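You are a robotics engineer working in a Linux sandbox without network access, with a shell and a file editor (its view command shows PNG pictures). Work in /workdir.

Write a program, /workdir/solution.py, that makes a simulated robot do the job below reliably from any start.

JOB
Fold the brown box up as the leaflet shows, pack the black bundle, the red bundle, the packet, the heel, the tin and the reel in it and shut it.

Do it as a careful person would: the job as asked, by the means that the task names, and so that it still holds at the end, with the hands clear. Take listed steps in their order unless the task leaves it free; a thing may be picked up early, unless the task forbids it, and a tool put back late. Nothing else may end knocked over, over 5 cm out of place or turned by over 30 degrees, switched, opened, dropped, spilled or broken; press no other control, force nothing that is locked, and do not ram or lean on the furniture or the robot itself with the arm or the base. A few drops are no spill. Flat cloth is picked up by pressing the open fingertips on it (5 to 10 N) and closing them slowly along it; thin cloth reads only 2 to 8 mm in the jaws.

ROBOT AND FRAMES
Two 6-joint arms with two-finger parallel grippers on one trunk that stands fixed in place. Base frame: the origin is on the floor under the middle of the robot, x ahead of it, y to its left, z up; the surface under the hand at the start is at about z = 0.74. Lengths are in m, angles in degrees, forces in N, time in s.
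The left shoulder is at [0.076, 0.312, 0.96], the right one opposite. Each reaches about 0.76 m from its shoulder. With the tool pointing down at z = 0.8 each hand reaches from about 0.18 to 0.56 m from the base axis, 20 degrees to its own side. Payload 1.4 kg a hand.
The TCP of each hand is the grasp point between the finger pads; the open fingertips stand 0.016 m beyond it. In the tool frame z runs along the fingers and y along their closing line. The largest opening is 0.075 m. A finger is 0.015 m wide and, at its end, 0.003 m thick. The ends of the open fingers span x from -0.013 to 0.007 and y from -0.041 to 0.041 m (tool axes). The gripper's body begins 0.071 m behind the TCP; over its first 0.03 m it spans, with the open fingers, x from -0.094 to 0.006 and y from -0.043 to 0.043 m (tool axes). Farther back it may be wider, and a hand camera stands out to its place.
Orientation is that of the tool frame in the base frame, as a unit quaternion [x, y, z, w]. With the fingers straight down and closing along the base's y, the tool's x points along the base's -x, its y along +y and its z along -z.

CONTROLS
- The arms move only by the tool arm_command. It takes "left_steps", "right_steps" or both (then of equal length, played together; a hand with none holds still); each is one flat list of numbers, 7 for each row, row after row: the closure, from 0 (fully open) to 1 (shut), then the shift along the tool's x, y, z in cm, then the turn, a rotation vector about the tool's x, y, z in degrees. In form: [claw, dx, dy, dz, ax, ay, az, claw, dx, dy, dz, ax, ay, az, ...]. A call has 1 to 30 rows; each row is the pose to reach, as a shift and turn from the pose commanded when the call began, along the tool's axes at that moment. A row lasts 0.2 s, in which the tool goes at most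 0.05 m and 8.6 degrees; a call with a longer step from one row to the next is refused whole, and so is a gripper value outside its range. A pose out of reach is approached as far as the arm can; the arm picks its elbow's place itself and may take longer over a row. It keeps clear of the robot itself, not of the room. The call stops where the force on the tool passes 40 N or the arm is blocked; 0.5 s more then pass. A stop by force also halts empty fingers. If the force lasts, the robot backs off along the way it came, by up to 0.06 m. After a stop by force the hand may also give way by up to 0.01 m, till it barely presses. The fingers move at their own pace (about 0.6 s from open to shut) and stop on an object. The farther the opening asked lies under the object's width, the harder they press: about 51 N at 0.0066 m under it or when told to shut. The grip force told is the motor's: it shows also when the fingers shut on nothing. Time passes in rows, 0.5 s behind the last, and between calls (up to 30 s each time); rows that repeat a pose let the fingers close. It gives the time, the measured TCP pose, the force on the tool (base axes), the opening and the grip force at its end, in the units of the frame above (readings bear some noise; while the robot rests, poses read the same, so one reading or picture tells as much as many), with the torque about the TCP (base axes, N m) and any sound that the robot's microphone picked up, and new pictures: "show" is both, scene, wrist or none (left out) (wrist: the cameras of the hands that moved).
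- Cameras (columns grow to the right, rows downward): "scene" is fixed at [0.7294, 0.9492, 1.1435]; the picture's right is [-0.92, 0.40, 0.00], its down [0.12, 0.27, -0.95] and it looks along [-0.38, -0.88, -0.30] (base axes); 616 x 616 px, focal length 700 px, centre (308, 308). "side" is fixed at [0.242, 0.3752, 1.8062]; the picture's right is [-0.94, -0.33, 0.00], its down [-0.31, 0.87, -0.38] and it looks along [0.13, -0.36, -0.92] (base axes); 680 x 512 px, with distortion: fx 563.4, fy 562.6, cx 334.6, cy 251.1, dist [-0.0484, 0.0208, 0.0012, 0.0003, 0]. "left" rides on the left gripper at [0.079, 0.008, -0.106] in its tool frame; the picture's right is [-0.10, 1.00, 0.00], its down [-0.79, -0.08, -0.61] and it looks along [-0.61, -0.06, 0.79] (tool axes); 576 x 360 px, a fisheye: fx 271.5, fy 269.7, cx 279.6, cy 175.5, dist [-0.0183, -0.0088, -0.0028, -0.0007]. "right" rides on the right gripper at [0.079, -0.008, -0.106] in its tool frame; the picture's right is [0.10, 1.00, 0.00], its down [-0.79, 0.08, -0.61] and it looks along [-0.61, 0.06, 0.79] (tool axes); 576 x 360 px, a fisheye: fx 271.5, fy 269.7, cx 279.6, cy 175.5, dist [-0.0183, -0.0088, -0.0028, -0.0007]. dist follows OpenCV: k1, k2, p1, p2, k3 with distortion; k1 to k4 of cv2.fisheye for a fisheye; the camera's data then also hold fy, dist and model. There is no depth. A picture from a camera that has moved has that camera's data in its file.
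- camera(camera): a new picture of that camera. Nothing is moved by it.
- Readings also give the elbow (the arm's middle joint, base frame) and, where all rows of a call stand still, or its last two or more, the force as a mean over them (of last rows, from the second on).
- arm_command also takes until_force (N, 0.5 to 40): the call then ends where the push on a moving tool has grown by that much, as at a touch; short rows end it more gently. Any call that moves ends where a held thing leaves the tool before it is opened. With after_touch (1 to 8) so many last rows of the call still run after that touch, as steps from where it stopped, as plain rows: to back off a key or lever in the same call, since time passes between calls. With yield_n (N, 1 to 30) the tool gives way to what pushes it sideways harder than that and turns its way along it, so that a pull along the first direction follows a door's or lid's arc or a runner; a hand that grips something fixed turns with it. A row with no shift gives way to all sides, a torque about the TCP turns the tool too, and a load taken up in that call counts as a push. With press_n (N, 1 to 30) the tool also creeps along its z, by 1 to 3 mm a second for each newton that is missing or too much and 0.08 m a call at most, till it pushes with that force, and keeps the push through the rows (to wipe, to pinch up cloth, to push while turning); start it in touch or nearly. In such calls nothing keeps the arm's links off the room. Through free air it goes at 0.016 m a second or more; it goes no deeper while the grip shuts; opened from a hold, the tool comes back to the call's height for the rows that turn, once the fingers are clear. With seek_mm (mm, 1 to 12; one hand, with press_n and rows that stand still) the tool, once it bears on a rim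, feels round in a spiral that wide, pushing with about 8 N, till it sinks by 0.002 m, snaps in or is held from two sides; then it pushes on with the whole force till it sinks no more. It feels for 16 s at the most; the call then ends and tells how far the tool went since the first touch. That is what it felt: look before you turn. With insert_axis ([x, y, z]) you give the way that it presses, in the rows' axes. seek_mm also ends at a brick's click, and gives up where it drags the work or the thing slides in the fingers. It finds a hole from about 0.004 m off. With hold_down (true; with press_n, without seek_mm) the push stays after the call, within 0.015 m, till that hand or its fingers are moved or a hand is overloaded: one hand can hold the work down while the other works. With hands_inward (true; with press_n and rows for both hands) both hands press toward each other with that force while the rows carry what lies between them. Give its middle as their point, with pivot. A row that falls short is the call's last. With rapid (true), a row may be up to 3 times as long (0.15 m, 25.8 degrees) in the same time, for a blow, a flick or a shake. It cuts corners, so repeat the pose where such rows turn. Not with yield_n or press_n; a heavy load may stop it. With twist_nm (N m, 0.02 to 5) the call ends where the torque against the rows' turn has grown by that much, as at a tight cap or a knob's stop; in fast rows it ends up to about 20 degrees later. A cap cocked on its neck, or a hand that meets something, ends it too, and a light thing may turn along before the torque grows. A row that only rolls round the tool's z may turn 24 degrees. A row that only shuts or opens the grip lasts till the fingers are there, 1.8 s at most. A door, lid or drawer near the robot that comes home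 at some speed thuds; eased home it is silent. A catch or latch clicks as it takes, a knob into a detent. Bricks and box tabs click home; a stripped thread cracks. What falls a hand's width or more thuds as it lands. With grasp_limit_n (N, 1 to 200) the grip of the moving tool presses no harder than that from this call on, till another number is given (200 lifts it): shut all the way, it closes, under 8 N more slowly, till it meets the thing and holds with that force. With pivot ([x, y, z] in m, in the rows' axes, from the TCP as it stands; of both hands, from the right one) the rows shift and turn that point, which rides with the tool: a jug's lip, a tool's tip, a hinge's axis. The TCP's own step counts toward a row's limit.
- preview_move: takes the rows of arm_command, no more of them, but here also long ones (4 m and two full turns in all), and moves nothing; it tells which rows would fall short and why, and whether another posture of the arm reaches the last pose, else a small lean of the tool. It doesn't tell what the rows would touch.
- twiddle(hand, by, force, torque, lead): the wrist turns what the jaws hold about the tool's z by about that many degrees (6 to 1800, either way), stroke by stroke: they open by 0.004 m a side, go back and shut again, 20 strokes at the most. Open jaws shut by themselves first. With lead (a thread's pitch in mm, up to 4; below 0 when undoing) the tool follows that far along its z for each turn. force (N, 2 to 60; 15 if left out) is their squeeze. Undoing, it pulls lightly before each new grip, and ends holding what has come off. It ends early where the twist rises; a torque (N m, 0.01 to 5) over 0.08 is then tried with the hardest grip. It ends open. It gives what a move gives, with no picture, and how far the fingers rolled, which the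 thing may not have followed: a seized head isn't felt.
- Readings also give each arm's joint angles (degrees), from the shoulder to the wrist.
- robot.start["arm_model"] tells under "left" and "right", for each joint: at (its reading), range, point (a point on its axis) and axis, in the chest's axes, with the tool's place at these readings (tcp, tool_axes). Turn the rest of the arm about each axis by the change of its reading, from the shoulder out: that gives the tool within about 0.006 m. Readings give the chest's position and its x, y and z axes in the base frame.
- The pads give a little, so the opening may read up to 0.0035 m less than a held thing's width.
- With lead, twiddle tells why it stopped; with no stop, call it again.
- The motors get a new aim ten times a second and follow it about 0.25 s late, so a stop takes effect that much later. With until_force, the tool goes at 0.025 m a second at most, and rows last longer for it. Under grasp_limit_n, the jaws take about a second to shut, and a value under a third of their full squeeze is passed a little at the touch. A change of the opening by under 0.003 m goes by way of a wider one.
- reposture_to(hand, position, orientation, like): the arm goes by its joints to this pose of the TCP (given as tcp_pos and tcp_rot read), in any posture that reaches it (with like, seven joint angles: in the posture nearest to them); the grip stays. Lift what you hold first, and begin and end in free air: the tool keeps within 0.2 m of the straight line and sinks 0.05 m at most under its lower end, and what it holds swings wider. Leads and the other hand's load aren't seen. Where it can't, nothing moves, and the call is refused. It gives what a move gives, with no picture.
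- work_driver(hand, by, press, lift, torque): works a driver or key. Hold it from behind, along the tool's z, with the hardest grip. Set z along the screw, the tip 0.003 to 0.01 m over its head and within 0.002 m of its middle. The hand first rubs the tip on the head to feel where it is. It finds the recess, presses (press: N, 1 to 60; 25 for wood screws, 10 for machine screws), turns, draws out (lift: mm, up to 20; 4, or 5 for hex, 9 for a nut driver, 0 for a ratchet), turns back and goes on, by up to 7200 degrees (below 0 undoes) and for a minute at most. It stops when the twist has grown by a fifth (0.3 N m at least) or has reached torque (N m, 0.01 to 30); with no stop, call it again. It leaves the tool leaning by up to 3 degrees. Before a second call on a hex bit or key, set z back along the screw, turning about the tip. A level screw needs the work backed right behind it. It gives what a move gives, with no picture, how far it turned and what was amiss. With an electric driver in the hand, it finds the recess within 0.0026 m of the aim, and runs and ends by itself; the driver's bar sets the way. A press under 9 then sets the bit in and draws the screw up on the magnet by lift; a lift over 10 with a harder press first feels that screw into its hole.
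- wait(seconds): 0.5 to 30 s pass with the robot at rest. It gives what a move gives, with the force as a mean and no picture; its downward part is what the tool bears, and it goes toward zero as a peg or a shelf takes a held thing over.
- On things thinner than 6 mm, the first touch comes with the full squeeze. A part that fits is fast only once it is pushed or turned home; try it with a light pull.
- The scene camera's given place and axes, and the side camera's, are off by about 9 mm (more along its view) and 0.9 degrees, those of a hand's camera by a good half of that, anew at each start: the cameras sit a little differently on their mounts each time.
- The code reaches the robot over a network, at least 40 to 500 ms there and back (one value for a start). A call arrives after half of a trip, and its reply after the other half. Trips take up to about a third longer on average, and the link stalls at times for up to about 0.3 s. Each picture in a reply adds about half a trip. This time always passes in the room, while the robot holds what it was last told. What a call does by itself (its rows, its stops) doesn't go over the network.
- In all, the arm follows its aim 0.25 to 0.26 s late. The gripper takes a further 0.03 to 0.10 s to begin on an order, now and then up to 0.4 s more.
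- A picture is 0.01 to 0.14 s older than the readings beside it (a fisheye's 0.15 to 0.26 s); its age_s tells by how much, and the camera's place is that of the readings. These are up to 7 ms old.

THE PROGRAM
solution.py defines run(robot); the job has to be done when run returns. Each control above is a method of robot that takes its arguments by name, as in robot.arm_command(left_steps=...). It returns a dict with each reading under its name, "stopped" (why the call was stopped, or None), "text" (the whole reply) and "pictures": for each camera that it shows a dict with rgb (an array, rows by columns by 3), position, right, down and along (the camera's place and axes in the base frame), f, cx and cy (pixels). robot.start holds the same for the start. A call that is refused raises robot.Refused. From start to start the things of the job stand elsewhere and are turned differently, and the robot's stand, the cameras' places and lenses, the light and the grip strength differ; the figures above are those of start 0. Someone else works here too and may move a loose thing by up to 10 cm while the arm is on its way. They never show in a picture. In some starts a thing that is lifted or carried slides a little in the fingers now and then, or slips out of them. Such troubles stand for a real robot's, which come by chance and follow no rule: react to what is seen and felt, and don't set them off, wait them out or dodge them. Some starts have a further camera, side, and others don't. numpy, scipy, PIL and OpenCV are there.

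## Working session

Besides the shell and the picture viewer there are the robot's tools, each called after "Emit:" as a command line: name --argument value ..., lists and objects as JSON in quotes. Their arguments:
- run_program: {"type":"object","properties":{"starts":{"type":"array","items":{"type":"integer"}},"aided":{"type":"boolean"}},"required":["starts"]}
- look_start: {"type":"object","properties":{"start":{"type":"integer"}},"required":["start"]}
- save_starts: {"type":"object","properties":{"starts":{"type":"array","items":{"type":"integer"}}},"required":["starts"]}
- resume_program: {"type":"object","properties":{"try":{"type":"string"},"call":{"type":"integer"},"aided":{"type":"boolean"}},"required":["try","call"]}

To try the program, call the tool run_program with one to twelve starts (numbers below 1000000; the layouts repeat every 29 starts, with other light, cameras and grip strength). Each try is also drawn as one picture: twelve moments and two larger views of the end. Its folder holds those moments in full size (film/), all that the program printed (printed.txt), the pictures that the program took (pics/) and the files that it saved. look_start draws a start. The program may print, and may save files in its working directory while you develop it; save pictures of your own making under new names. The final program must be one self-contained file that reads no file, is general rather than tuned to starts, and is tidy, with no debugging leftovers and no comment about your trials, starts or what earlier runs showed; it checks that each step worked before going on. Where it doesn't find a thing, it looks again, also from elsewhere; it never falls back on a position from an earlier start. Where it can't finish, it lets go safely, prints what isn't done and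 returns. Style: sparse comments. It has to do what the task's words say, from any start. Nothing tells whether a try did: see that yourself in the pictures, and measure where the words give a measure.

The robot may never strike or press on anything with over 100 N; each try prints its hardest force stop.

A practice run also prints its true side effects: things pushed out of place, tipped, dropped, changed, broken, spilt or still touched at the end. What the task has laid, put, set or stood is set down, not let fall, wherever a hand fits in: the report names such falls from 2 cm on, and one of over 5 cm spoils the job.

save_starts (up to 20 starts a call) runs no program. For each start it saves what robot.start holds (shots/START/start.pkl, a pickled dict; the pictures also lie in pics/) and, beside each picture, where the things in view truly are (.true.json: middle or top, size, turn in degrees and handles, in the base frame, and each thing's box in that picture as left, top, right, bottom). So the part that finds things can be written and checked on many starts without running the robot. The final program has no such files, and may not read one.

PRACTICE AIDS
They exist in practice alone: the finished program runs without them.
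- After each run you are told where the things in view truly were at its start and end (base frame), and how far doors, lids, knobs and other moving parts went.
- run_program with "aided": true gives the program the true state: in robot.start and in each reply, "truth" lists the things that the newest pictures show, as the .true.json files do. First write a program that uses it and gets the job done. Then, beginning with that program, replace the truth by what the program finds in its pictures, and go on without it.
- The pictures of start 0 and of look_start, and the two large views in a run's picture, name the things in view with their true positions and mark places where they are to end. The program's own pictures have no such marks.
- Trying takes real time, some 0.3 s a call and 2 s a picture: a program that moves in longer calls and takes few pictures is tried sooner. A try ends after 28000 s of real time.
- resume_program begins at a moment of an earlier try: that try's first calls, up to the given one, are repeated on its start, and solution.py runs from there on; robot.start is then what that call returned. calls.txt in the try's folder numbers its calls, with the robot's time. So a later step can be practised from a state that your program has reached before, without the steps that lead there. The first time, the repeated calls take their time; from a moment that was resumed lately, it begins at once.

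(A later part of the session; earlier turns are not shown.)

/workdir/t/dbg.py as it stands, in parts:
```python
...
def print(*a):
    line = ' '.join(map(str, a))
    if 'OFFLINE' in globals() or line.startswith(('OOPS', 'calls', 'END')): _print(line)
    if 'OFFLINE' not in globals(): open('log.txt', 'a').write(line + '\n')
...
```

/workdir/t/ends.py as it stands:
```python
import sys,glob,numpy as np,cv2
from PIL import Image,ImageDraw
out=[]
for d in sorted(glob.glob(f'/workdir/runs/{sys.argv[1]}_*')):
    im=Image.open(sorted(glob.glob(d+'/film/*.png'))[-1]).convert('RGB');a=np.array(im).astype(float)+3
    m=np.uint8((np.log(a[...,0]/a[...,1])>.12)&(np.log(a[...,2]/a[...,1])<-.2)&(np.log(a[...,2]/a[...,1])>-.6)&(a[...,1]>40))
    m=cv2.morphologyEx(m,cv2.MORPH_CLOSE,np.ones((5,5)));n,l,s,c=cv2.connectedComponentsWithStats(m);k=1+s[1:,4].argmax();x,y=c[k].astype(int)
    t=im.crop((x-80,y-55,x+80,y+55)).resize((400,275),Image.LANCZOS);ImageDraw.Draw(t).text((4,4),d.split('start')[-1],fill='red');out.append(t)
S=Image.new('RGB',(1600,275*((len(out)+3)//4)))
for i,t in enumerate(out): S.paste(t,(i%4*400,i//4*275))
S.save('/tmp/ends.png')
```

View /tmp/a.png

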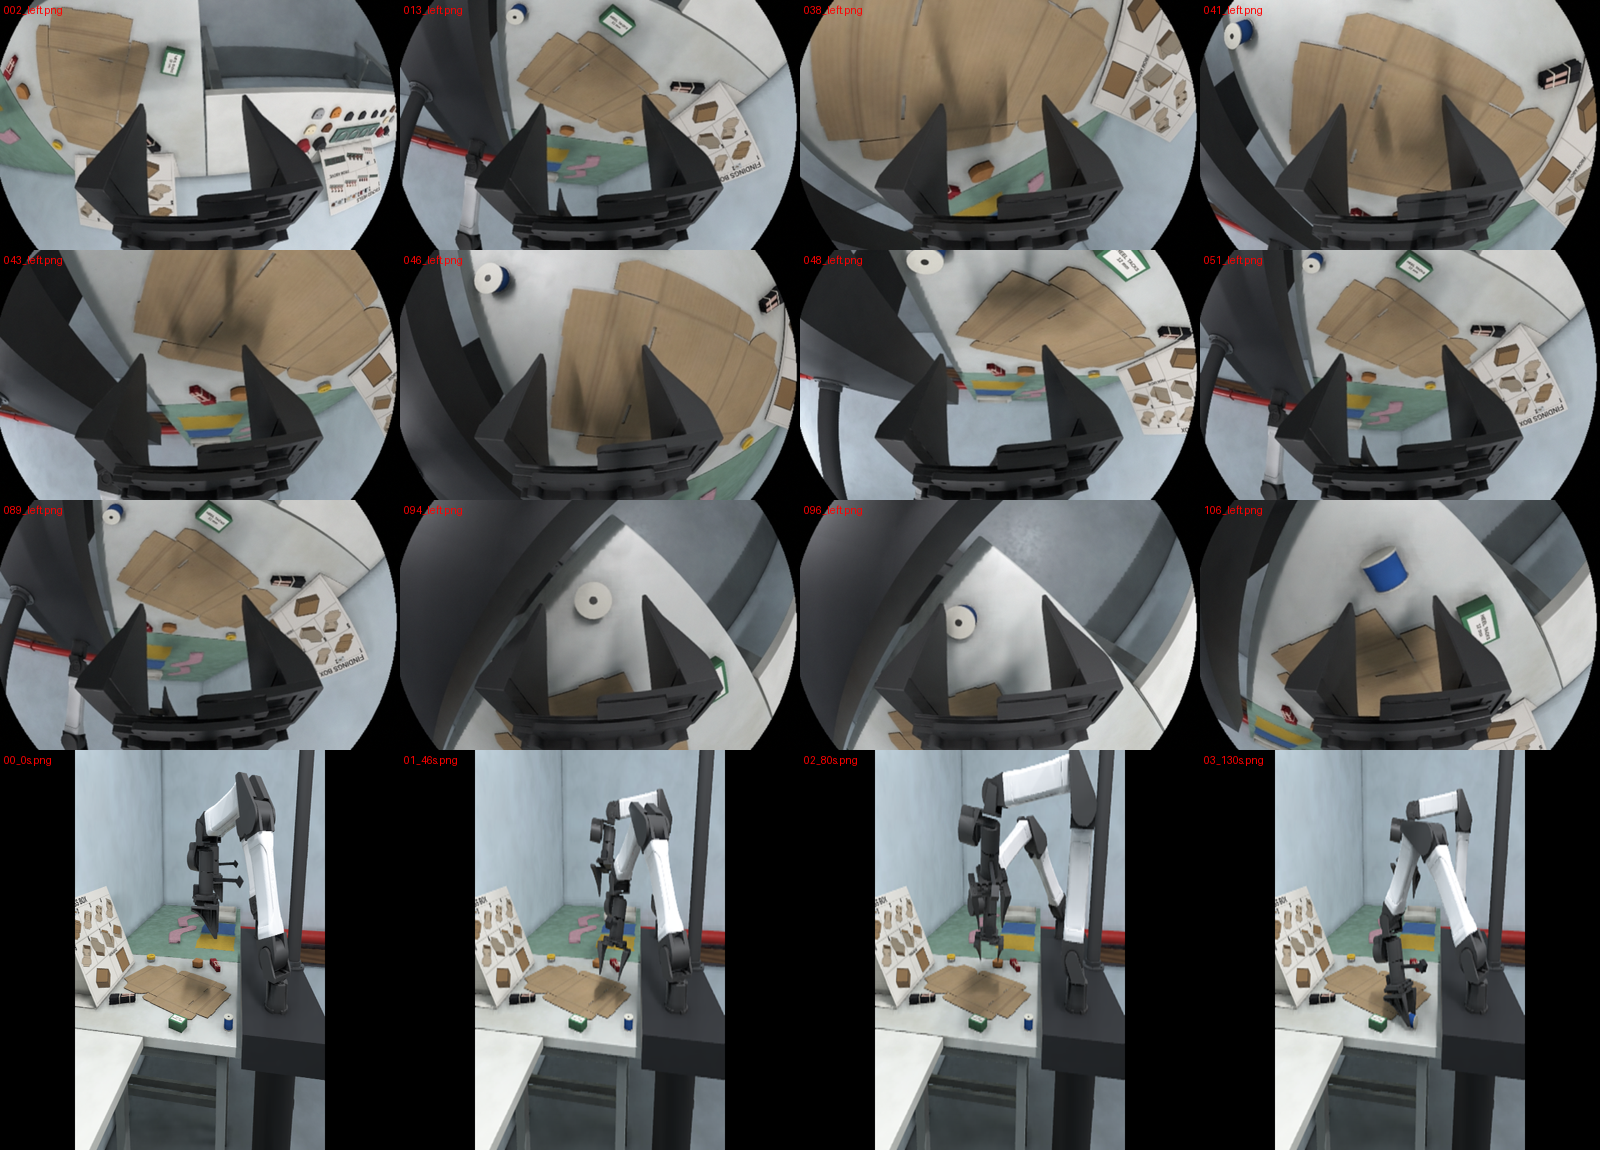

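```bash
cd /workdir; python3 -c "
print([29*(2100+37*i)+l for i,l in enumerate((0,1,3,6,8,9,11,12,14,17,19,20))])
import glob
for d in sorted(glob.glob('runs/104_*')):
    L=[l.split() for l in open(d+'/calls.txt')];t=[float(l[1]) for l in L]
    print(d[-5:],[(L[i][0],round(t[i]-t[i-1])) for i in range(1,len(t)) if t[i]-t[i-1]>9 and L[i][3]!='wait'][:9])
"; cmp solution.py keep/solution_104.py
```

```text
[60900, 61974, 63049, 64125, 65200, 66274, 67349, 68423, 69498, 70574, 71649, 72723]
40045 []
41120 []
42194 []
43243 []
44317 []
45392 []
46468 []
47546 []
48620 []
49695 []
50763 []
51825 []
```

Emit:
run_program --starts '[60900,61974,63049,64125,65200,66274,67349,68423,69498,70574,71649,72723]'

```text
start 60900: the program ran to its end; ended at 1415 s after 647 calls; force stops 0; side effects: none; picture: runs/105_start60900/film.png
truly, at the start (base frame, m): brown box middle [0.304, 0.002, 0.741], turned -93.0 degrees; black bundle middle [0.366, 0.256, 0.75], turned 17.0 degrees; brown box inside top [0.306, 0.001, 0.743], turned -93.0 degrees; red bundle middle [0.257, -0.262, 0.75], turned -96.0 degrees; packet middle [0.507, 0.242, 0.751], turned 58.0 degrees; heel middle [0.569, -0.206, 0.751], turned -49.0 degrees; tin middle [0.361, -0.247, 0.75], turned -85.0 degrees; reel middle [0.651, 0.274, 0.755], turned 37.0 degrees; brown box right back ear middle [0.401, -0.134, 0.741], turned to 0.0 degrees (shut 90.0, open 0.0); brown box right side middle [0.298, -0.13, 0.741], turned to 0.0 degrees (shut 90.0, open 0.0); brown box right lid wing middle [0.504, -0.129, 0.741], turned to 0.0 degrees (shut 90.0, open 0.0); brown box right front ear middle [0.193, -0.124, 0.741], turned to -0.0 degrees (shut 90.0, open 0.0); brown box back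 wall middle [0.408, -0.003, 0.741], turned to -0.0 degrees (shut 90.0, open 0.0); brown box left side middle [0.31, 0.133, 0.741], turned to 0.0 degrees (shut 90.0, open 0.0); brown box left front ear middle [0.206, 0.137, 0.741], turned to -0.0 degrees (shut 90.0, open 0.0); brown box left back ear middle [0.414, 0.127, 0.741], turned to 0.0 degrees (shut 90.0, open 0.0)
truly, at the end (base frame, m): brown box middle [0.39, 0.0, 0.741], turned -68.0 degrees; black bundle middle [0.386, 0.028, 0.753], turned 109.0 degrees; brown box inside top [0.391, 0.001, 0.743], turned -68.0 degrees; packet middle [0.343, 0.054, 0.754], turned 21.0 degrees; reel middle [0.397, 0.079, 0.758], turned -7.0 degrees; brown box right front ear middle [0.349, -0.1, 0.766], turned to 89.6 degrees (shut 90.0, open 0.0); brown box left lid wing middle [0.355, 0.096, 0.769], turned to 91.3 degrees (shut 90.0, open 0.0); brown box left side middle [0.349, 0.099, 0.766], turned to 89.6 degrees (shut 90.0, open 0.0); brown box right side middle [0.43, -0.098, 0.766], turned to 89.6 degrees (shut 90.0, open 0.0); brown box right lid wing middle [0.433, -0.093, 0.769], turned to 87.9 degrees (shut 90.0, open 0.0); brown box left back ear middle [0.43, 0.103, 0.766], turned to 89.4 degrees (shut 90.0, open 0.0); brown box wall top middle [0.319, -0.029, 0.791], turned to 79.8 degrees (shut 90.0, open 0.0); brown box left front ear middle [0.29, 0.043, 0.766], turned to 89.6 degrees (shut 90.0, open 0.0); brown box front wall middle [0.316, -0.03, 0.766], turned to 89.5 degrees (shut 90.0, open 0.0); brown box inner wall middle [0.323, -0.027, 0.768], turned to 99.2 degrees (shut 90.0, open 0.0); brown box lid flap middle [0.327, -0.025, 0.765], turned to 85.2 degrees (shut 90.0, open 0.0)
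truly, parts that move: brown box right back ear turns from 90 (shut) to 0 (open) degrees: 0 at the start, -13.5 to 166.3 on the way, 98.1 at the end; brown box right side turns from 90 (shut) to 0 (open) degrees: 0 at the start, 0 to 141.1 on the way, 89.6 at the end; brown box right lid wing turns from 90 (shut) to 0 (open) degrees: 0 at the start, 0 to 159.6 on the way, 87.9 at the end; brown box right front ear turns from 90 (shut) to 0 (open) degrees: -0 at the start, -13.6 to 149 on the way, 89.6 at the end; brown box back wall turns from 90 (shut) to 0 (open) degrees: -0 at the start, -0.9 to 90.5 on the way, 86.7 at the end; brown box left side turns from 90 (shut) to 0 (open) degrees: 0 at the start, 0 to 151.9 on the way, 89.6 at the end; brown box left front ear turns from 90 (shut) to 0 (open) degrees: -0 at the start, -48.9 to 148.5 on the way, 89.6 at the end; brown box left back ear turns from 90 (shut) to 0 (open) degrees: 0 at the start, -48.9 to 164.7 on the way, 89.4 at the end
The box is folded, packed and shut.

start 61974: the program ran to its end; ended at 1515 s after 629 calls; force stops 0; side effects: none; picture: runs/105_start61974/film.png
truly, at the start (base frame, m): brown box middle [0.348, -0.038, 0.741], turned -92.0 degrees; black bundle middle [0.369, 0.207, 0.75], turned -24.0 degrees; brown box inside top [0.35, -0.038, 0.743], turned -92.0 degrees; red bundle middle [0.331, -0.277, 0.75], turned -60.0 degrees; packet middle [0.477, 0.202, 0.751], turned 97.0 degrees; heel middle [0.486, -0.264, 0.751], turned 123.0 degrees; tin middle [0.668, -0.215, 0.75], turned 133.0 degrees; reel middle [0.226, 0.195, 0.755], turned -160.0 degrees; brown box left side middle [0.353, 0.093, 0.741], turned to 0.0 degrees (shut 90.0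, open 0.0); brown box left front ear middle [0.248, 0.097, 0.741], turned to -0.0 degrees (shut 90.0, open 0.0); brown box right front ear middle [0.238, -0.165, 0.741], turned to -0.0 degrees (shut 90.0, open 0.0); brown box right side middle [0.343, -0.169, 0.741], turned to 0.0 degrees (shut 90.0, open 0.0); brown box front wall middle [0.244, -0.034, 0.741], turned to -0.0 degrees (shut 90.0, open 0.0); brown box left back ear middle [0.456, 0.089, 0.741], turned to 0.0 degrees (shut 90.0, open 0.0); brown box wall top middle [0.216, -0.033, 0.741], turned to -0.0 degrees (shut 90.0, open 0.0); brown box right back ear middle [0.446, -0.173, 0.741], turned to 0.0 degrees (shut 90.0, open 0.0)
truly, at the end (base frame, m): brown box middle [0.391, -0.02, 0.741], turned -69.0 degrees; black bundle middle [0.386, 0.006, 0.753], turned -68.0 degrees; brown box inside top [0.393, -0.019, 0.743], turned -69.0 degrees; red bundle middle [0.405, -0.036, 0.753], turned -71.0 degrees; packet middle [0.348, 0.036, 0.754], turned -160.0 degrees; heel middle [0.386, -0.095, 0.754], turned -159.0 degrees; tin middle [0.443, -0.07, 0.753], turned -137.0 degrees; reel middle [0.401, 0.053, 0.758], turned 149.0 degrees; brown box right front ear middle [0.347, -0.119, 0.766], turned to 89.6 degrees (shut 90.0, open 0.0); brown box right side middle [0.429, -0.12, 0.766], turned to 89.5 degrees (shut 90.0, open 0.0); brown box right lid wing middle [0.431, -0.113, 0.77], turned to 91.3 degrees (shut 90.0, open 0.0); brown box left lid wing middle [0.359, 0.077, 0.77], turned to 91.8 degrees (shut 90.0, open 0.0); brown box left side middle [0.353, 0.08, 0.766], turned to 89.6 degrees (shut 90.0, open 0.0); brown box wall top middle [0.32, -0.047, 0.791], turned to 80.7 degrees (shut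 90.0, open 0.0); brown box left back ear middle [0.434, 0.081, 0.766], turned to 89.5 degrees (shut 90.0, open 0.0); brown box front wall middle [0.317, -0.048, 0.766], turned to 89.5 degrees (shut 90.0, open 0.0)
truly, parts that move: brown box left side turns from 90 (shut) to 0 (open) degrees: 0 at the start, 0 to 146.9 on the way, 89.6 at the end; brown box left front ear turns from 90 (shut) to 0 (open) degrees: -0 at the start, -28.4 to 147.8 on the way, 89.6 at the end; brown box right front ear turns from 90 (shut) to 0 (open) degrees: -0 at the start, -19.7 to 148.5 on the way, 89.6 at the end; brown box right side turns from 90 (shut) to 0 (open) degrees: 0 at the start, 0 to 143.1 on the way, 89.5 at the end; brown box front wall turns from 90 (shut) to 0 (open) degrees: -0 at the start, -0 to 90.7 on the way, 89.5 at the end; brown box left back ear turns from 90 (shut) to 0 (open) degrees: 0 at the start, -28.4 to 171.1 on the way, 89.5 at the end; brown box wall top turns from 90 (shut) to 0 (open) degrees: -0 at the start, -0 to 98.2 on the way, 80.7 at the end; brown box right back ear turns from 90 (shut) to 0 (open) degrees: 0 at the start, -19.7 to 169.1 on the way, 90.3 at the end
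The box is folded, packed and shut.

start 63049: the program ran to its end; ended at 1254 s after 653 calls; force stops 0; side effects: none; picture: runs/105_start63049/film.png
truly, at the start (base frame, m): brown box middle [0.411, 0.011, 0.741], turned -93.0 degrees; black bundle middle [0.309, 0.258, 0.75], turned 128.0 degrees; brown box inside top [0.413, 0.011, 0.743], turned -93.0 degrees; red bundle middle [0.469, -0.204, 0.75], turned -97.0 degrees; packet middle [0.59, 0.292, 0.751], turned 161.0 degrees; heel middle [0.656, -0.191, 0.751], turned 92.0 degrees; tin middle [0.458, -0.277, 0.75], turned 123.0 degrees; reel middle [0.407, 0.279, 0.755], turned 87.0 degrees; brown box left front ear middle [0.313, 0.148, 0.741], turned to -0.0 degrees (shut 90.0, open 0.0); brown box left side middle [0.418, 0.142, 0.741], turned to 0.0 degrees (shut 90.0, open 0.0); brown box left back ear middle [0.521, 0.137, 0.741], turned to 0.0 degrees (shut 90.0, open 0.0); brown box front wall middle [0.307, 0.017, 0.741], turned to -0.0 degrees (shut 90.0, open 0.0); brown box wall top middle [0.279, 0.018, 0.741], turned to -0.0 degrees (shut 90.0, open 0.0); brown box inner wall middle [0.252, 0.019, 0.741], turned to -0.0 degrees (shut 90.0, open 0.0); yellow duster middle [0.373, -0.576, 0.74]; brown box back wall middle [0.515, 0.006, 0.741], turned to -0.0 degrees (shut 90.0, open 0.0)
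truly, at the end (base frame, m): brown box middle [0.385, 0.011, 0.741], turned -64.0 degrees; black bundle middle [0.377, 0.037, 0.753], turned 117.0 degrees; brown box inside top [0.387, 0.012, 0.743], turned -64.0 degrees; red bundle middle [0.4, -0.003, 0.753], turned -64.0 degrees; packet middle [0.338, 0.064, 0.754], turned -154.0 degrees; heel middle [0.389, -0.063, 0.754], turned -154.0 degrees; tin middle [0.446, -0.035, 0.753], turned -142.0 degrees; reel middle [0.383, 0.086, 0.758], turned -11.0 degrees; brown box left lid wing middle [0.344, 0.104, 0.769], turned to 90.7 degrees (shut 90.0, open 0.0); brown box right front ear middle [0.351, -0.092, 0.766], turned to 89.6 degrees (shut 90.0, open 0.0); brown box left side middle [0.338, 0.107, 0.766], turned to 89.6 degrees (shut 90.0, open 0.0); brown box left back ear middle [0.418, 0.115, 0.766], turned to 90.1 degrees (shut 90.0, open 0.0); brown box right side middle [0.432, -0.085, 0.766], turned to 89.5 degrees (shut 90.0, open 0.0); brown box right lid wing middle [0.434, -0.078, 0.769], turned to 90.2 degrees (shut 90.0, open 0.0); brown box wall top middle [0.317, -0.023, 0.791], turned to 80.4 degrees (shut 90.0, open 0.0); brown box left front ear middle [0.283, 0.047, 0.766], turned to 89.6 degrees (shut 90.0, open 0.0)
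truly, parts that move: brown box left front ear turns from 90 (shut) to 0 (open) degrees: -0 at the start, -68.8 to 154.6 on the way, 89.6 at the end; brown box left side turns from 90 (shut) to 0 (open) degrees: 0 at the start, 0 to 157.8 on the way, 89.6 at the end; brown box left back ear turns from 90 (shut) to 0 (open) degrees: 0 at the start, -68.8 to 167.6 on the way, 90.1 at the end; brown box front wall turns from 90 (shut) to 0 (open) degrees: -0 at the start, -0.1 to 90.6 on the way, 89.5 at the end; brown box wall top turns from 90 (shut) to 0 (open) degrees: -0 at the start, -0 to 97.9 on the way, 80.4 at the end; brown box inner wall turns from 90 (shut) to 0 (open) degrees: -0 at the start, -0 to 110.4 on the way, 98.6 at the end; brown box back wall turns from 90 (shut) to 0 (open) degrees: -0 at the start, -0.5 to 90.6 on the way, 87.6 at the end; brown box right front ear turns from 90 (shut) to 0 (open) degrees: -0 at the start, -13.2 to 149.2 on the way, 89.6 at the end
The box is folded, packed and shut.

start 64125: the program ran to its end; ended at 1315 s after 610 calls; force stops 1, the hardest at 40 N; side effects: none; picture: runs/105_start64125/film.png
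truly, at the start (base frame, m): brown box middle [0.373, -0.061, 0.741], turned -88.0 degrees; black bundle middle [0.293, 0.175, 0.75], turned 0.0 degrees; brown box inside top [0.375, -0.061, 0.743], turned -88.0 degrees; red bundle middle [0.227, -0.31, 0.75], turned -134.0 degrees; packet middle [0.394, 0.253, 0.751], turned 173.0 degrees; heel middle [0.452, -0.282, 0.751], turned 110.0 degrees; tin middle [0.352, -0.281, 0.75], turned 88.0 degrees; reel middle [0.513, 0.193, 0.755], turned -148.0 degrees; brown box left front ear middle [0.265, 0.067, 0.741], turned to -0.0 degrees (shut 90.0, open 0.0); brown box left side middle [0.37, 0.07, 0.741], turned to 0.0 degrees (shut 90.0, open 0.0); brown box right side middle [0.377, -0.192, 0.741], turned to 0.0 degrees (shut 90.0, open 0.0); brown box right front ear middle [0.272, -0.195, 0.741], turned to -0.0 degrees (shut 90.0, open 0.0); brown box front wall middle [0.269, -0.064, 0.741], turned to -0.0 degrees (shut 90.0, open 0.0); brown box wall top middle [0.241, -0.065, 0.741], turned to -0.0 degrees (shut 90.0, open 0.0); brown box inner wall middle [0.214, -0.066, 0.741], turned to -0.0 degrees (shut 90.0, open 0.0); brown box right back ear middle [0.48, -0.189, 0.741], turned to 0.0 degrees (shut 90.0, open 0.0)
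truly, at the end (base frame, m): brown box middle [0.385, -0.022, 0.741], turned -69.0 degrees; black bundle middle [0.377, 0.005, 0.753], turned 109.0 degrees; brown box inside top [0.387, -0.021, 0.743], turned -69.0 degrees; red bundle middle [0.396, -0.036, 0.753], turned -70.0 degrees; heel middle [0.381, -0.095, 0.754], turned -157.0 degrees; tin middle [0.443, -0.069, 0.753], turned -179.0 degrees; reel middle [0.393, 0.052, 0.758], turned 163.0 degrees; brown box left lid wing middle [0.352, 0.075, 0.77], turned to 90.5 degrees (shut 90.0, open 0.0); brown box left side middle [0.346, 0.078, 0.766], turned to 89.7 degrees (shut 90.0, open 0.0); brown box right side middle [0.424, -0.121, 0.766], turned to 89.5 degrees (shut 90.0, open 0.0); brown box right lid wing middle [0.426, -0.115, 0.77], turned to 90.8 degrees (shut 90.0, open 0.0); brown box wall top middle [0.314, -0.049, 0.791], turned to 81.0 degrees (shut 90.0, open 0.0); brown box left back ear middle [0.427, 0.08, 0.766], turned to 89.9 degrees (shut 90.0, open 0.0); brown box front wall middle [0.311, -0.051, 0.766], turned to 89.5 degrees (shut 90.0, open 0.0); brown box inner wall middle [0.318, -0.048, 0.768], turned to 98.1 degrees (shut 90.0, open 0.0); brown box lid flap middle [0.322, -0.046, 0.767], turned to 85.9 degrees (shut 90.0, open 0.0)
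truly, parts that move: brown box left front ear turns from 90 (shut) to 0 (open) degrees: -0 at the start, -55.9 to 149.7 on the way, 89.6 at the end; brown box left side turns from 90 (shut) to 0 (open) degrees: 0 at the start, 0 to 153.8 on the way, 89.7 at the end; brown box right side turns from 90 (shut) to 0 (open) degrees: 0 at the start, 0 to 139.8 on the way, 89.5 at the end; brown box right front ear turns from 90 (shut) to 0 (open) degrees: -0 at the start, -10.9 to 146.7 on the way, 89.6 at the end; brown box front wall turns from 90 (shut) to 0 (open) degrees: -0 at the start, -0 to 90.6 on the way, 89.5 at the end; brown box wall top turns from 90 (shut) to 0 (open) degrees: -0 at the start, -0 to 98 on the way, 81 at the end; brown box inner wall turns from 90 (shut) to 0 (open) degrees: -0 at the start, -0 to 110 on the way, 98.1 at the end; brown box right back ear turns from 90 (shut) to 0 (open) degrees: 0 at the start, -10.9 to 167.2 on the way, 91.7 at the end
The box is folded, packed and shut.

start 65200: the program ran to its end; ended at 1563 s after 664 calls; force stops 3, the hardest at 40 N; side effects: none; picture: runs/105_start65200/film.png
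truly, at the start (base frame, m): brown box middle [0.443, 0.048, 0.741], turned -100.0 degrees; black bundle middle [0.405, 0.285, 0.75], turned -174.0 degrees; brown box inside top [0.444, 0.048, 0.743], turned -100.0 degrees; red bundle middle [0.336, -0.185, 0.75], turned -158.0 degrees; packet middle [0.651, 0.292, 0.751], turned -171.0 degrees; heel middle [0.562, -0.177, 0.751], turned 20.0 degrees; tin middle [0.492, -0.254, 0.75], turned -101.0 degrees; reel middle [0.29, 0.241, 0.755], turned -53.0 degrees; yellow duster middle [0.373, -0.577, 0.74]; brown box left front ear middle [0.361, 0.195, 0.741], turned to -0.0 degrees (shut 90.0, open 0.0); brown box inner wall middle [0.286, 0.075, 0.741], turned to -0.0 degrees (shut 90.0, open 0.0); brown box wall top middle [0.313, 0.07, 0.741], turned to -0.0 degrees (shut 90.0, open 0.0); brown box front wall middle [0.34, 0.066, 0.741], turned to -0.0 degrees (shut 90.0, open 0.0); brown box left side middle [0.465, 0.178, 0.741], turned to 0.0 degrees (shut 90.0, open 0.0); brown box right front ear middle [0.317, -0.063, 0.741], turned to -0.0 degrees (shut 90.0, open 0.0); brown box right side middle [0.421, -0.081, 0.741], turned to 0.0 degrees (shut 90.0, open 0.0)
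truly, at the end (base frame, m): brown box middle [0.384, 0.009, 0.741], turned -65.0 degrees; black bundle middle [0.378, 0.034, 0.753], turned -62.0 degrees; brown box inside top [0.386, 0.01, 0.743], turned -65.0 degrees; red bundle middle [0.399, -0.007, 0.753], turned 113.0 degrees; packet middle [0.334, 0.063, 0.754], turned -156.0 degrees; heel middle [0.384, -0.065, 0.754], turned -153.0 degrees; tin middle [0.447, -0.04, 0.753], turned -8.0 degrees; reel middle [0.388, 0.084, 0.758], turned -150.0 degrees; brown box right front ear middle [0.347, -0.093, 0.766], turned to 89.6 degrees (shut 90.0, open 0.0); brown box left lid wing middle [0.346, 0.103, 0.769], turned to 90.8 degrees (shut 90.0, open 0.0); brown box left side middle [0.34, 0.106, 0.766], turned to 89.8 degrees (shut 90.0, open 0.0); brown box right side middle [0.428, -0.088, 0.766], turned to 89.8 degrees (shut 90.0, open 0.0); brown box right lid wing middle [0.43, -0.082, 0.769], turned to 90.2 degrees (shut 90.0, open 0.0); brown box wall top middle [0.315, -0.022, 0.791], turned to 79.5 degrees (shut 90.0, open 0.0); brown box left back ear middle [0.419, 0.112, 0.766], turned to 93.2 degrees (shut 90.0, open 0.0); brown box front wall middle [0.312, -0.024, 0.766], turned to 89.5 degrees (shut 90.0, open 0.0)
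truly, parts that move: brown box left front ear turns from 90 (shut) to 0 (open) degrees: -0 at the start, -59.6 to 150.7 on the way, 89.6 at the end; brown box inner wall turns from 90 (shut) to 0 (open) degrees: -0 at the start, -0 to 110.5 on the way, 99.5 at the end; brown box wall top turns from 90 (shut) to 0 (open) degrees: -0 at the start, -0 to 98 on the way, 79.5 at the end; brown box front wall turns from 90 (shut) to 0 (open) degrees: -0 at the start, -0 to 90.6 on the way, 89.5 at the end; brown box left side turns from 90 (shut) to 0 (open) degrees: 0 at the start, 0 to 154.9 on the way, 89.8 at the end; brown box right front ear turns from 90 (shut) to 0 (open) degrees: -0 at the start, -13.5 to 149.3 on the way, 89.6 at the end; brown box right side turns from 90 (shut) to 0 (open) degrees: 0 at the start, 0 to 141 on the way, 89.8 at the end; brown box right back ear turns from 90 (shut) to 0 (open) degrees: 0 at the start, -13.5 to 168.8 on the way, 90.1 at the end
The box is folded, packed and shut.

start 66274: the program ran to its end; ended at 1226 s after 626 calls; force stops 0; side effects: none; picture: runs/105_start66274/film.png
truly, at the start (base frame, m): brown box middle [0.355, -0.056, 0.741], turned -94.0 degrees; black bundle middle [0.336, 0.173, 0.75], turned 136.0 degrees; brown box inside top [0.357, -0.057, 0.743], turned -94.0 degrees; red bundle middle [0.378, -0.323, 0.75], turned 112.0 degrees; packet middle [0.484, 0.18, 0.751], turned -13.0 degrees; heel middle [0.636, -0.261, 0.751], turned -64.0 degrees; tin middle [0.271, -0.297, 0.75], turned -88.0 degrees; reel middle [0.588, 0.133, 0.755], turned 116.0 degrees; brown box right side middle [0.345, -0.187, 0.741], turned to 0.0 degrees (shut 90.0, open 0.0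); brown box right front ear middle [0.24, -0.179, 0.741], turned to -0.0 degrees (shut 90.0, open 0.0); brown box right back ear middle [0.448, -0.195, 0.741], turned to 0.0 degrees (shut 90.0, open 0.0); brown box front wall middle [0.252, -0.048, 0.741], turned to -0.0 degrees (shut 90.0, open 0.0); brown box wall top middle [0.224, -0.046, 0.741], turned to -0.0 degrees (shut 90.0, open 0.0); brown box back wall middle [0.458, -0.064, 0.741], turned to -0.0 degrees (shut 90.0, open 0.0); brown box inner wall middle [0.196, -0.044, 0.741], turned to -0.0 degrees (shut 90.0, open 0.0); brown box right lid wing middle [0.55, -0.193, 0.741], turned to 0.0 degrees (shut 90.0, open 0.0)
truly, at the end (base frame, m): brown box middle [0.398, -0.014, 0.741], turned -66.0 degrees; black bundle middle [0.395, 0.013, 0.753], turned 113.0 degrees; brown box inside top [0.4, -0.013, 0.743], turned -66.0 degrees; red bundle middle [0.411, -0.029, 0.753], turned 113.0 degrees; packet middle [0.347, 0.038, 0.754], turned 22.0 degrees; heel middle [0.399, -0.093, 0.754], turned 24.0 degrees; tin middle [0.458, -0.068, 0.753], turned -46.0 degrees; reel middle [0.403, 0.066, 0.758], turned 67.0 degrees; brown box right front ear middle [0.36, -0.115, 0.766], turned to 89.6 degrees (shut 90.0, open 0.0); brown box left side middle [0.355, 0.084, 0.766], turned to 89.7 degrees (shut 90.0, open 0.0); brown box left lid wing middle [0.361, 0.081, 0.769], turned to 91.4 degrees (shut 90.0, open 0.0); brown box right side middle [0.441, -0.112, 0.766], turned to 89.7 degrees (shut 90.0, open 0.0); brown box wall top middle [0.328, -0.044, 0.791], turned to 79.6 degrees (shut 90.0, open 0.0); brown box right lid wing middle [0.443, -0.105, 0.769], turned to 91.1 degrees (shut 90.0, open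 0.0); brown box left back ear middle [0.436, 0.089, 0.766], turned to 89.8 degrees (shut 90.0, open 0.0); brown box front wall middle [0.325, -0.046, 0.766], turned to 89.5 degrees (shut 90.0, open 0.0)
truly, parts that move: brown box right side turns from 90 (shut) to 0 (open) degrees: 0 at the start, 0 to 144.4 on the way, 89.7 at the end; brown box right front ear turns from 90 (shut) to 0 (open) degrees: -0 at the start, -23.2 to 148.1 on the way, 89.6 at the end; brown box right back ear turns from 90 (shut) to 0 (open) degrees: 0 at the start, -23.1 to 163.6 on the way, 90.2 at the end; brown box front wall turns from 90 (shut) to 0 (open) degrees: -0 at the start, -0 to 90.8 on the way, 89.5 at the end; brown box wall top turns from 90 (shut) to 0 (open) degrees: -0 at the start, -0 to 98.2 on the way, 79.6 at the end; brown box back wall turns from 90 (shut) to 0 (open) degrees: -0 at the start, -0.9 to 90.5 on the way, 87.6 at the end; brown box inner wall turns from 90 (shut) to 0 (open) degrees: -0 at the start, -0 to 113.2 on the way, 99.4 at the end; brown box right lid wing turns from 90 (shut) to 0 (open) degrees: 0 at the start, 0 to 160.3 on the way, 91.1 at the end
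The box is folded, packed and shut.

start 67349: the program ran to its end; ended at 1482 s after 691 calls; force stops 0; side effects: none; picture: runs/105_start67349/film.png
truly, at the start (base frame, m): brown box middle [0.445, -0.01, 0.741], turned -90.0 degrees; black bundle middle [0.456, 0.185, 0.75], turned -95.0 degrees; brown box inside top [0.446, -0.01, 0.743], turned -90.0 degrees; red bundle middle [0.347, -0.236, 0.75], turned -147.0 degrees; packet middle [0.728, 0.161, 0.751], turned -18.0 degrees; heel middle [0.566, -0.228, 0.751], turned -13.0 degrees; tin middle [0.74, -0.229, 0.75], turned 52.0 degrees; reel middle [0.549, 0.257, 0.755], turned -16.0 degrees; yellow duster middle [0.423, -0.627, 0.74]; brown box right front ear middle [0.339, -0.14, 0.741], turned to -0.0 degrees (shut 90.0, open 0.0); brown box left front ear middle [0.34, 0.122, 0.741], turned to -0.0 degrees (shut 90.0, open 0.0); grey heel lift middle [0.692, 0.68, 0.744], turned -94.0 degrees
truly, at the end (base frame, m): brown box middle [0.396, -0.014, 0.741], turned -66.0 degrees; black bundle middle [0.391, 0.017, 0.753], turned -65.0 degrees; brown box inside top [0.398, -0.014, 0.743], turned -66.0 degrees; red bundle middle [0.411, -0.022, 0.753], turned -66.0 degrees; packet middle [0.352, 0.04, 0.754], turned 23.0 degrees; heel middle [0.396, -0.088, 0.754], turned 24.0 degrees; tin middle [0.449, -0.058, 0.753], turned 164.0 degrees; reel middle [0.405, 0.065, 0.758], turned -59.0 degrees; brown box right front ear middle [0.358, -0.116, 0.766], turned to 89.6 degrees (shut 90.0, open 0.0); brown box left lid wing middle [0.359, 0.081, 0.77], turned to 90.3 degrees (shut 90.0, open 0.0); brown box left side middle [0.354, 0.083, 0.766], turned to 89.4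 degrees (shut 90.0, open 0.0); brown box wall top middle [0.327, -0.045, 0.791], turned to 80.8 degrees (shut 90.0, open 0.0); brown box right side middle [0.439, -0.112, 0.766], turned to 89.4 degrees (shut 90.0, open 0.0); brown box right lid wing middle [0.441, -0.106, 0.77], turned to 90.7 degrees (shut 90.0, open 0.0); brown box left back ear middle [0.434, 0.089, 0.766], turned to 89.7 degrees (shut 90.0, open 0.0); brown box front wall middle [0.324, -0.046, 0.766], turned to 89.5 degrees (shut 90.0, open 0.0)
truly, parts that move: brown box right front ear turns from 90 (shut) to 0 (open) degrees: -0 at the start, -17.8 to 146.8 on the way, 89.6 at the end; brown box left front ear turns from 90 (shut) to 0 (open) degrees: -0 at the start, -37.1 to 151.3 on the way, 89.6 at the end; brown box right side turns from 90 (shut) to 0 (open) degrees: 0 at the start, 0 to 142.5 on the way, 89.4 at the end; brown box left side turns from 90 (shut) to 0 (open) degrees: 0 at the start, 0 to 148.8 on the way, 89.4 at the end; brown box wall top turns from 90 (shut) to 0 (open) degrees: -0 at the start, -0 to 98 on the way, 80.8 at the end; brown box inner wall turns from 90 (shut) to 0 (open) degrees: -0 at the start, -0 to 104.9 on the way, 98.3 at the end; brown box front wall turns from 90 (shut) to 0 (open) degrees: -0 at the start, -0.1 to 90.6 on the way, 89.5 at the end; brown box right back ear turns from 90 (shut) to 0 (open) degrees: 0 at the start, -17.8 to 162.2 on the way, 88.2 at the end
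The box is folded, packed and shut.

start 68423: the program ran to its end; ended at 1517 s after 764 calls; force stops 1, the hardest at 40 N; side effects: none; picture: runs/105_start68423/film.png
truly, at the start (base frame, m): brown box middle [0.421, -0.015, 0.741], turned -104.0 degrees; black bundle middle [0.346, 0.269, 0.75], turned 101.0 degrees; brown box inside top [0.423, -0.015, 0.743], turned -104.0 degrees; red bundle middle [0.406, -0.342, 0.75], turned 6.0 degrees; packet middle [0.383, 0.193, 0.751], turned -18.0 degrees; heel middle [0.567, -0.279, 0.751], turned 172.0 degrees; tin middle [0.67, -0.285, 0.75], turned -42.0 degrees; reel middle [0.65, 0.134, 0.755], turned 91.0 degrees; brown box left front ear middle [0.351, 0.138, 0.741], turned to -0.0 degrees (shut 90.0, open 0.0); brown box wall top middle [0.293, 0.017, 0.741], turned to -0.0 degrees (shut 90.0, open 0.0); brown box inner wall middle [0.267, 0.024, 0.741], turned to -0.0 degrees (shut 90.0, open 0.0); brown box front wall middle [0.32, 0.01, 0.741], turned to -0.0 degrees (shut 90.0, open 0.0); brown box left side middle [0.453, 0.113, 0.741], turned to 0.0 degrees (shut 90.0, open 0.0); yellow duster middle [0.373, -0.627, 0.74]; brown box right front ear middle [0.288, -0.117, 0.741], turned to -0.0 degrees (shut 90.0, open 0.0); brown box left back ear middle [0.553, 0.088, 0.741], turned to 0.0 degrees (shut 90.0, open 0.0)
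truly, at the end (base frame, m): brown box middle [0.401, -0.012, 0.741], turned -64.0 degrees; black bundle middle [0.392, 0.016, 0.753], turned 113.0 degrees; brown box inside top [0.403, -0.011, 0.743], turned -64.0 degrees; red bundle middle [0.413, -0.025, 0.753], turned 114.0 degrees; packet middle [0.347, 0.038, 0.754], turned 25.0 degrees; heel middle [0.405, -0.086, 0.754], turned -156.0 degrees; tin middle [0.458, -0.063, 0.753], turned 54.0 degrees; reel middle [0.4, 0.061, 0.758], turned 106.0 degrees; brown box right front ear middle [0.366, -0.115, 0.766], turned to 89.6 degrees (shut 90.0, open 0.0); brown box left lid wing middle [0.361, 0.082, 0.768], turned to 91.0 degrees (shut 90.0, open 0.0); brown box left side middle [0.355, 0.084, 0.766], turned to 89.7 degrees (shut 90.0, open 0.0); brown box wall top middle [0.333, -0.045, 0.791], turned to 80.1 degrees (shut 90.0, open 0.0); brown box left back ear middle [0.435, 0.092, 0.766], turned to 90.9 degrees (shut 90.0, open 0.0); brown box right side middle [0.447, -0.108, 0.766], turned to 89.7 degrees (shut 90.0, open 0.0); brown box right lid wing middle [0.449, -0.102, 0.768], turned to 91.1 degrees (shut 90.0, open 0.0); brown box front wall middle [0.33, -0.046, 0.766], turned to 89.5 degrees (shut 90.0, open 0.0)
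truly, parts that move: brown box left front ear turns from 90 (shut) to 0 (open) degrees: -0 at the start, -51 to 146 on the way, 89.6 at the end; brown box wall top turns from 90 (shut) to 0 (open) degrees: -0 at the start, -0 to 98 on the way, 80.1 at the end; brown box inner wall turns from 90 (shut) to 0 (open) degrees: -0 at the start, -0 to 110.6 on the way, 98.9 at the end; brown box front wall turns from 90 (shut) to 0 (open) degrees: -0 at the start, -0 to 90.6 on the way, 89.5 at the end; brown box left side turns from 90 (shut) to 0 (open) degrees: 0 at the start, 0 to 152.4 on the way, 89.7 at the end; brown box right front ear turns from 90 (shut) to 0 (open) degrees: -0 at the start, -14.4 to 146.5 on the way, 89.6 at the end; brown box left back ear turns from 90 (shut) to 0 (open) degrees: 0 at the start, -50.9 to 171.8 on the way, 90.9 at the end; brown box right side turns from 90 (shut) to 0 (open) degrees: 0 at the start, 0 to 141.5 on the way, 89.7 at the end
The box is folded, packed and shut.

start 69498: the program ran to its end; ended at 1232 s after 646 calls; force stops 0; side effects: none; picture: runs/105_start69498/film.png
truly, at the start (base frame, m): brown box middle [0.372, -0.05, 0.741], turned -87.0 degrees; black bundle middle [0.31, 0.175, 0.75], turned 49.0 degrees; brown box inside top [0.373, -0.049, 0.743], turned -87.0 degrees; red bundle middle [0.593, -0.351, 0.75], turned 178.0 degrees; packet middle [0.531, 0.132, 0.751], turned 16.0 degrees; heel middle [0.513, -0.257, 0.751], turned 14.0 degrees; tin middle [0.375, -0.325, 0.75], turned 39.0 degrees; reel middle [0.673, 0.118, 0.755], turned 134.0 degrees; yellow duster middle [0.323, -0.677, 0.74]; grey heel lift middle [0.592, 0.63, 0.744], turned -94.0 degrees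; brown box right front ear middle [0.275, -0.187, 0.741], turned to -0.0 degrees (shut 90.0, open 0.0); orange heel lift middle [0.591, 0.715, 0.744], turned -83.0 degrees; cream heel lift middle [0.671, 0.63, 0.744], turned -92.0 degrees; brown box right side middle [0.38, -0.18, 0.741], turned to 0.0 degrees (shut 90.0, open 0.0); brown heel lift middle [0.672, 0.715, 0.744], turned -98.0 degrees; brown box left side middle [0.364, 0.081, 0.741], turned to 0.0 degrees (shut 90.0, open 0.0)
truly, at the end (base frame, m): brown box middle [0.397, -0.01, 0.741], turned -67.0 degrees; black bundle middle [0.393, 0.019, 0.753], turned 112.0 degrees; brown box inside top [0.399, -0.009, 0.743], turned -67.0 degrees; red bundle middle [0.41, -0.024, 0.753], turned -68.0 degrees; packet middle [0.348, 0.043, 0.754], turned 22.0 degrees; heel middle [0.398, -0.09, 0.754], turned -160.0 degrees; tin middle [0.455, -0.063, 0.753], turned 130.0 degrees; reel middle [0.4, 0.067, 0.758], turned 85.0 degrees; brown box right front ear middle [0.358, -0.111, 0.766], turned to 89.6 degrees (shut 90.0, open 0.0); brown box left side middle [0.355, 0.088, 0.766], turned to 89.6 degrees (shut 90.0, open 0.0); brown box left lid wing middle [0.362, 0.085, 0.769], turned to 91.4 degrees (shut 90.0, open 0.0); brown box right side middle [0.439, -0.107, 0.766], turned to 90.1 degrees (shut 90.0, open 0.0); brown box right lid wing middle [0.442, -0.102, 0.769], turned to 88.8 degrees (shut 90.0, open 0.0); brown box wall top middle [0.328, -0.04, 0.791], turned to 80.4 degrees (shut 90.0, open 0.0); brown box left back ear middle [0.436, 0.093, 0.766], turned to 89.4 degrees (shut 90.0, open 0.0); brown box front wall middle [0.325, -0.041, 0.766], turned to 89.5 degrees (shut 90.0, open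 0.0)
truly, parts that move: brown box right front ear turns from 90 (shut) to 0 (open) degrees: -0 at the start, -10.3 to 148.9 on the way, 89.6 at the end; brown box right side turns from 90 (shut) to 0 (open) degrees: 0 at the start, 0 to 139.5 on the way, 90.1 at the end; brown box left side turns from 90 (shut) to 0 (open) degrees: 0 at the start, 0 to 154.2 on the way, 89.6 at the end; brown box left front ear turns from 90 (shut) to 0 (open) degrees: -0 at the start, -57.3 to 148.5 on the way, 89.6 at the end; brown box front wall turns from 90 (shut) to 0 (open) degrees: -0 at the start, -0 to 90.6 on the way, 89.5 at the end; brown box wall top turns from 90 (shut) to 0 (open) degrees: -0 at the start, -0 to 98.7 on the way, 80.4 at the end; brown box right back ear turns from 90 (shut) to 0 (open) degrees: 0 at the start, -10.3 to 166 on the way, 90.3 at the end; brown box inner wall turns from 90 (shut) to 0 (open) degrees: -0 at the start, -0 to 110.9 on the way, 98.7 at the end
The box is folded, packed and shut.

start 70574: the program ran to its end; ended at 1174 s after 593 calls; force stops 0; side effects: none; picture: runs/105_start70574/film.png
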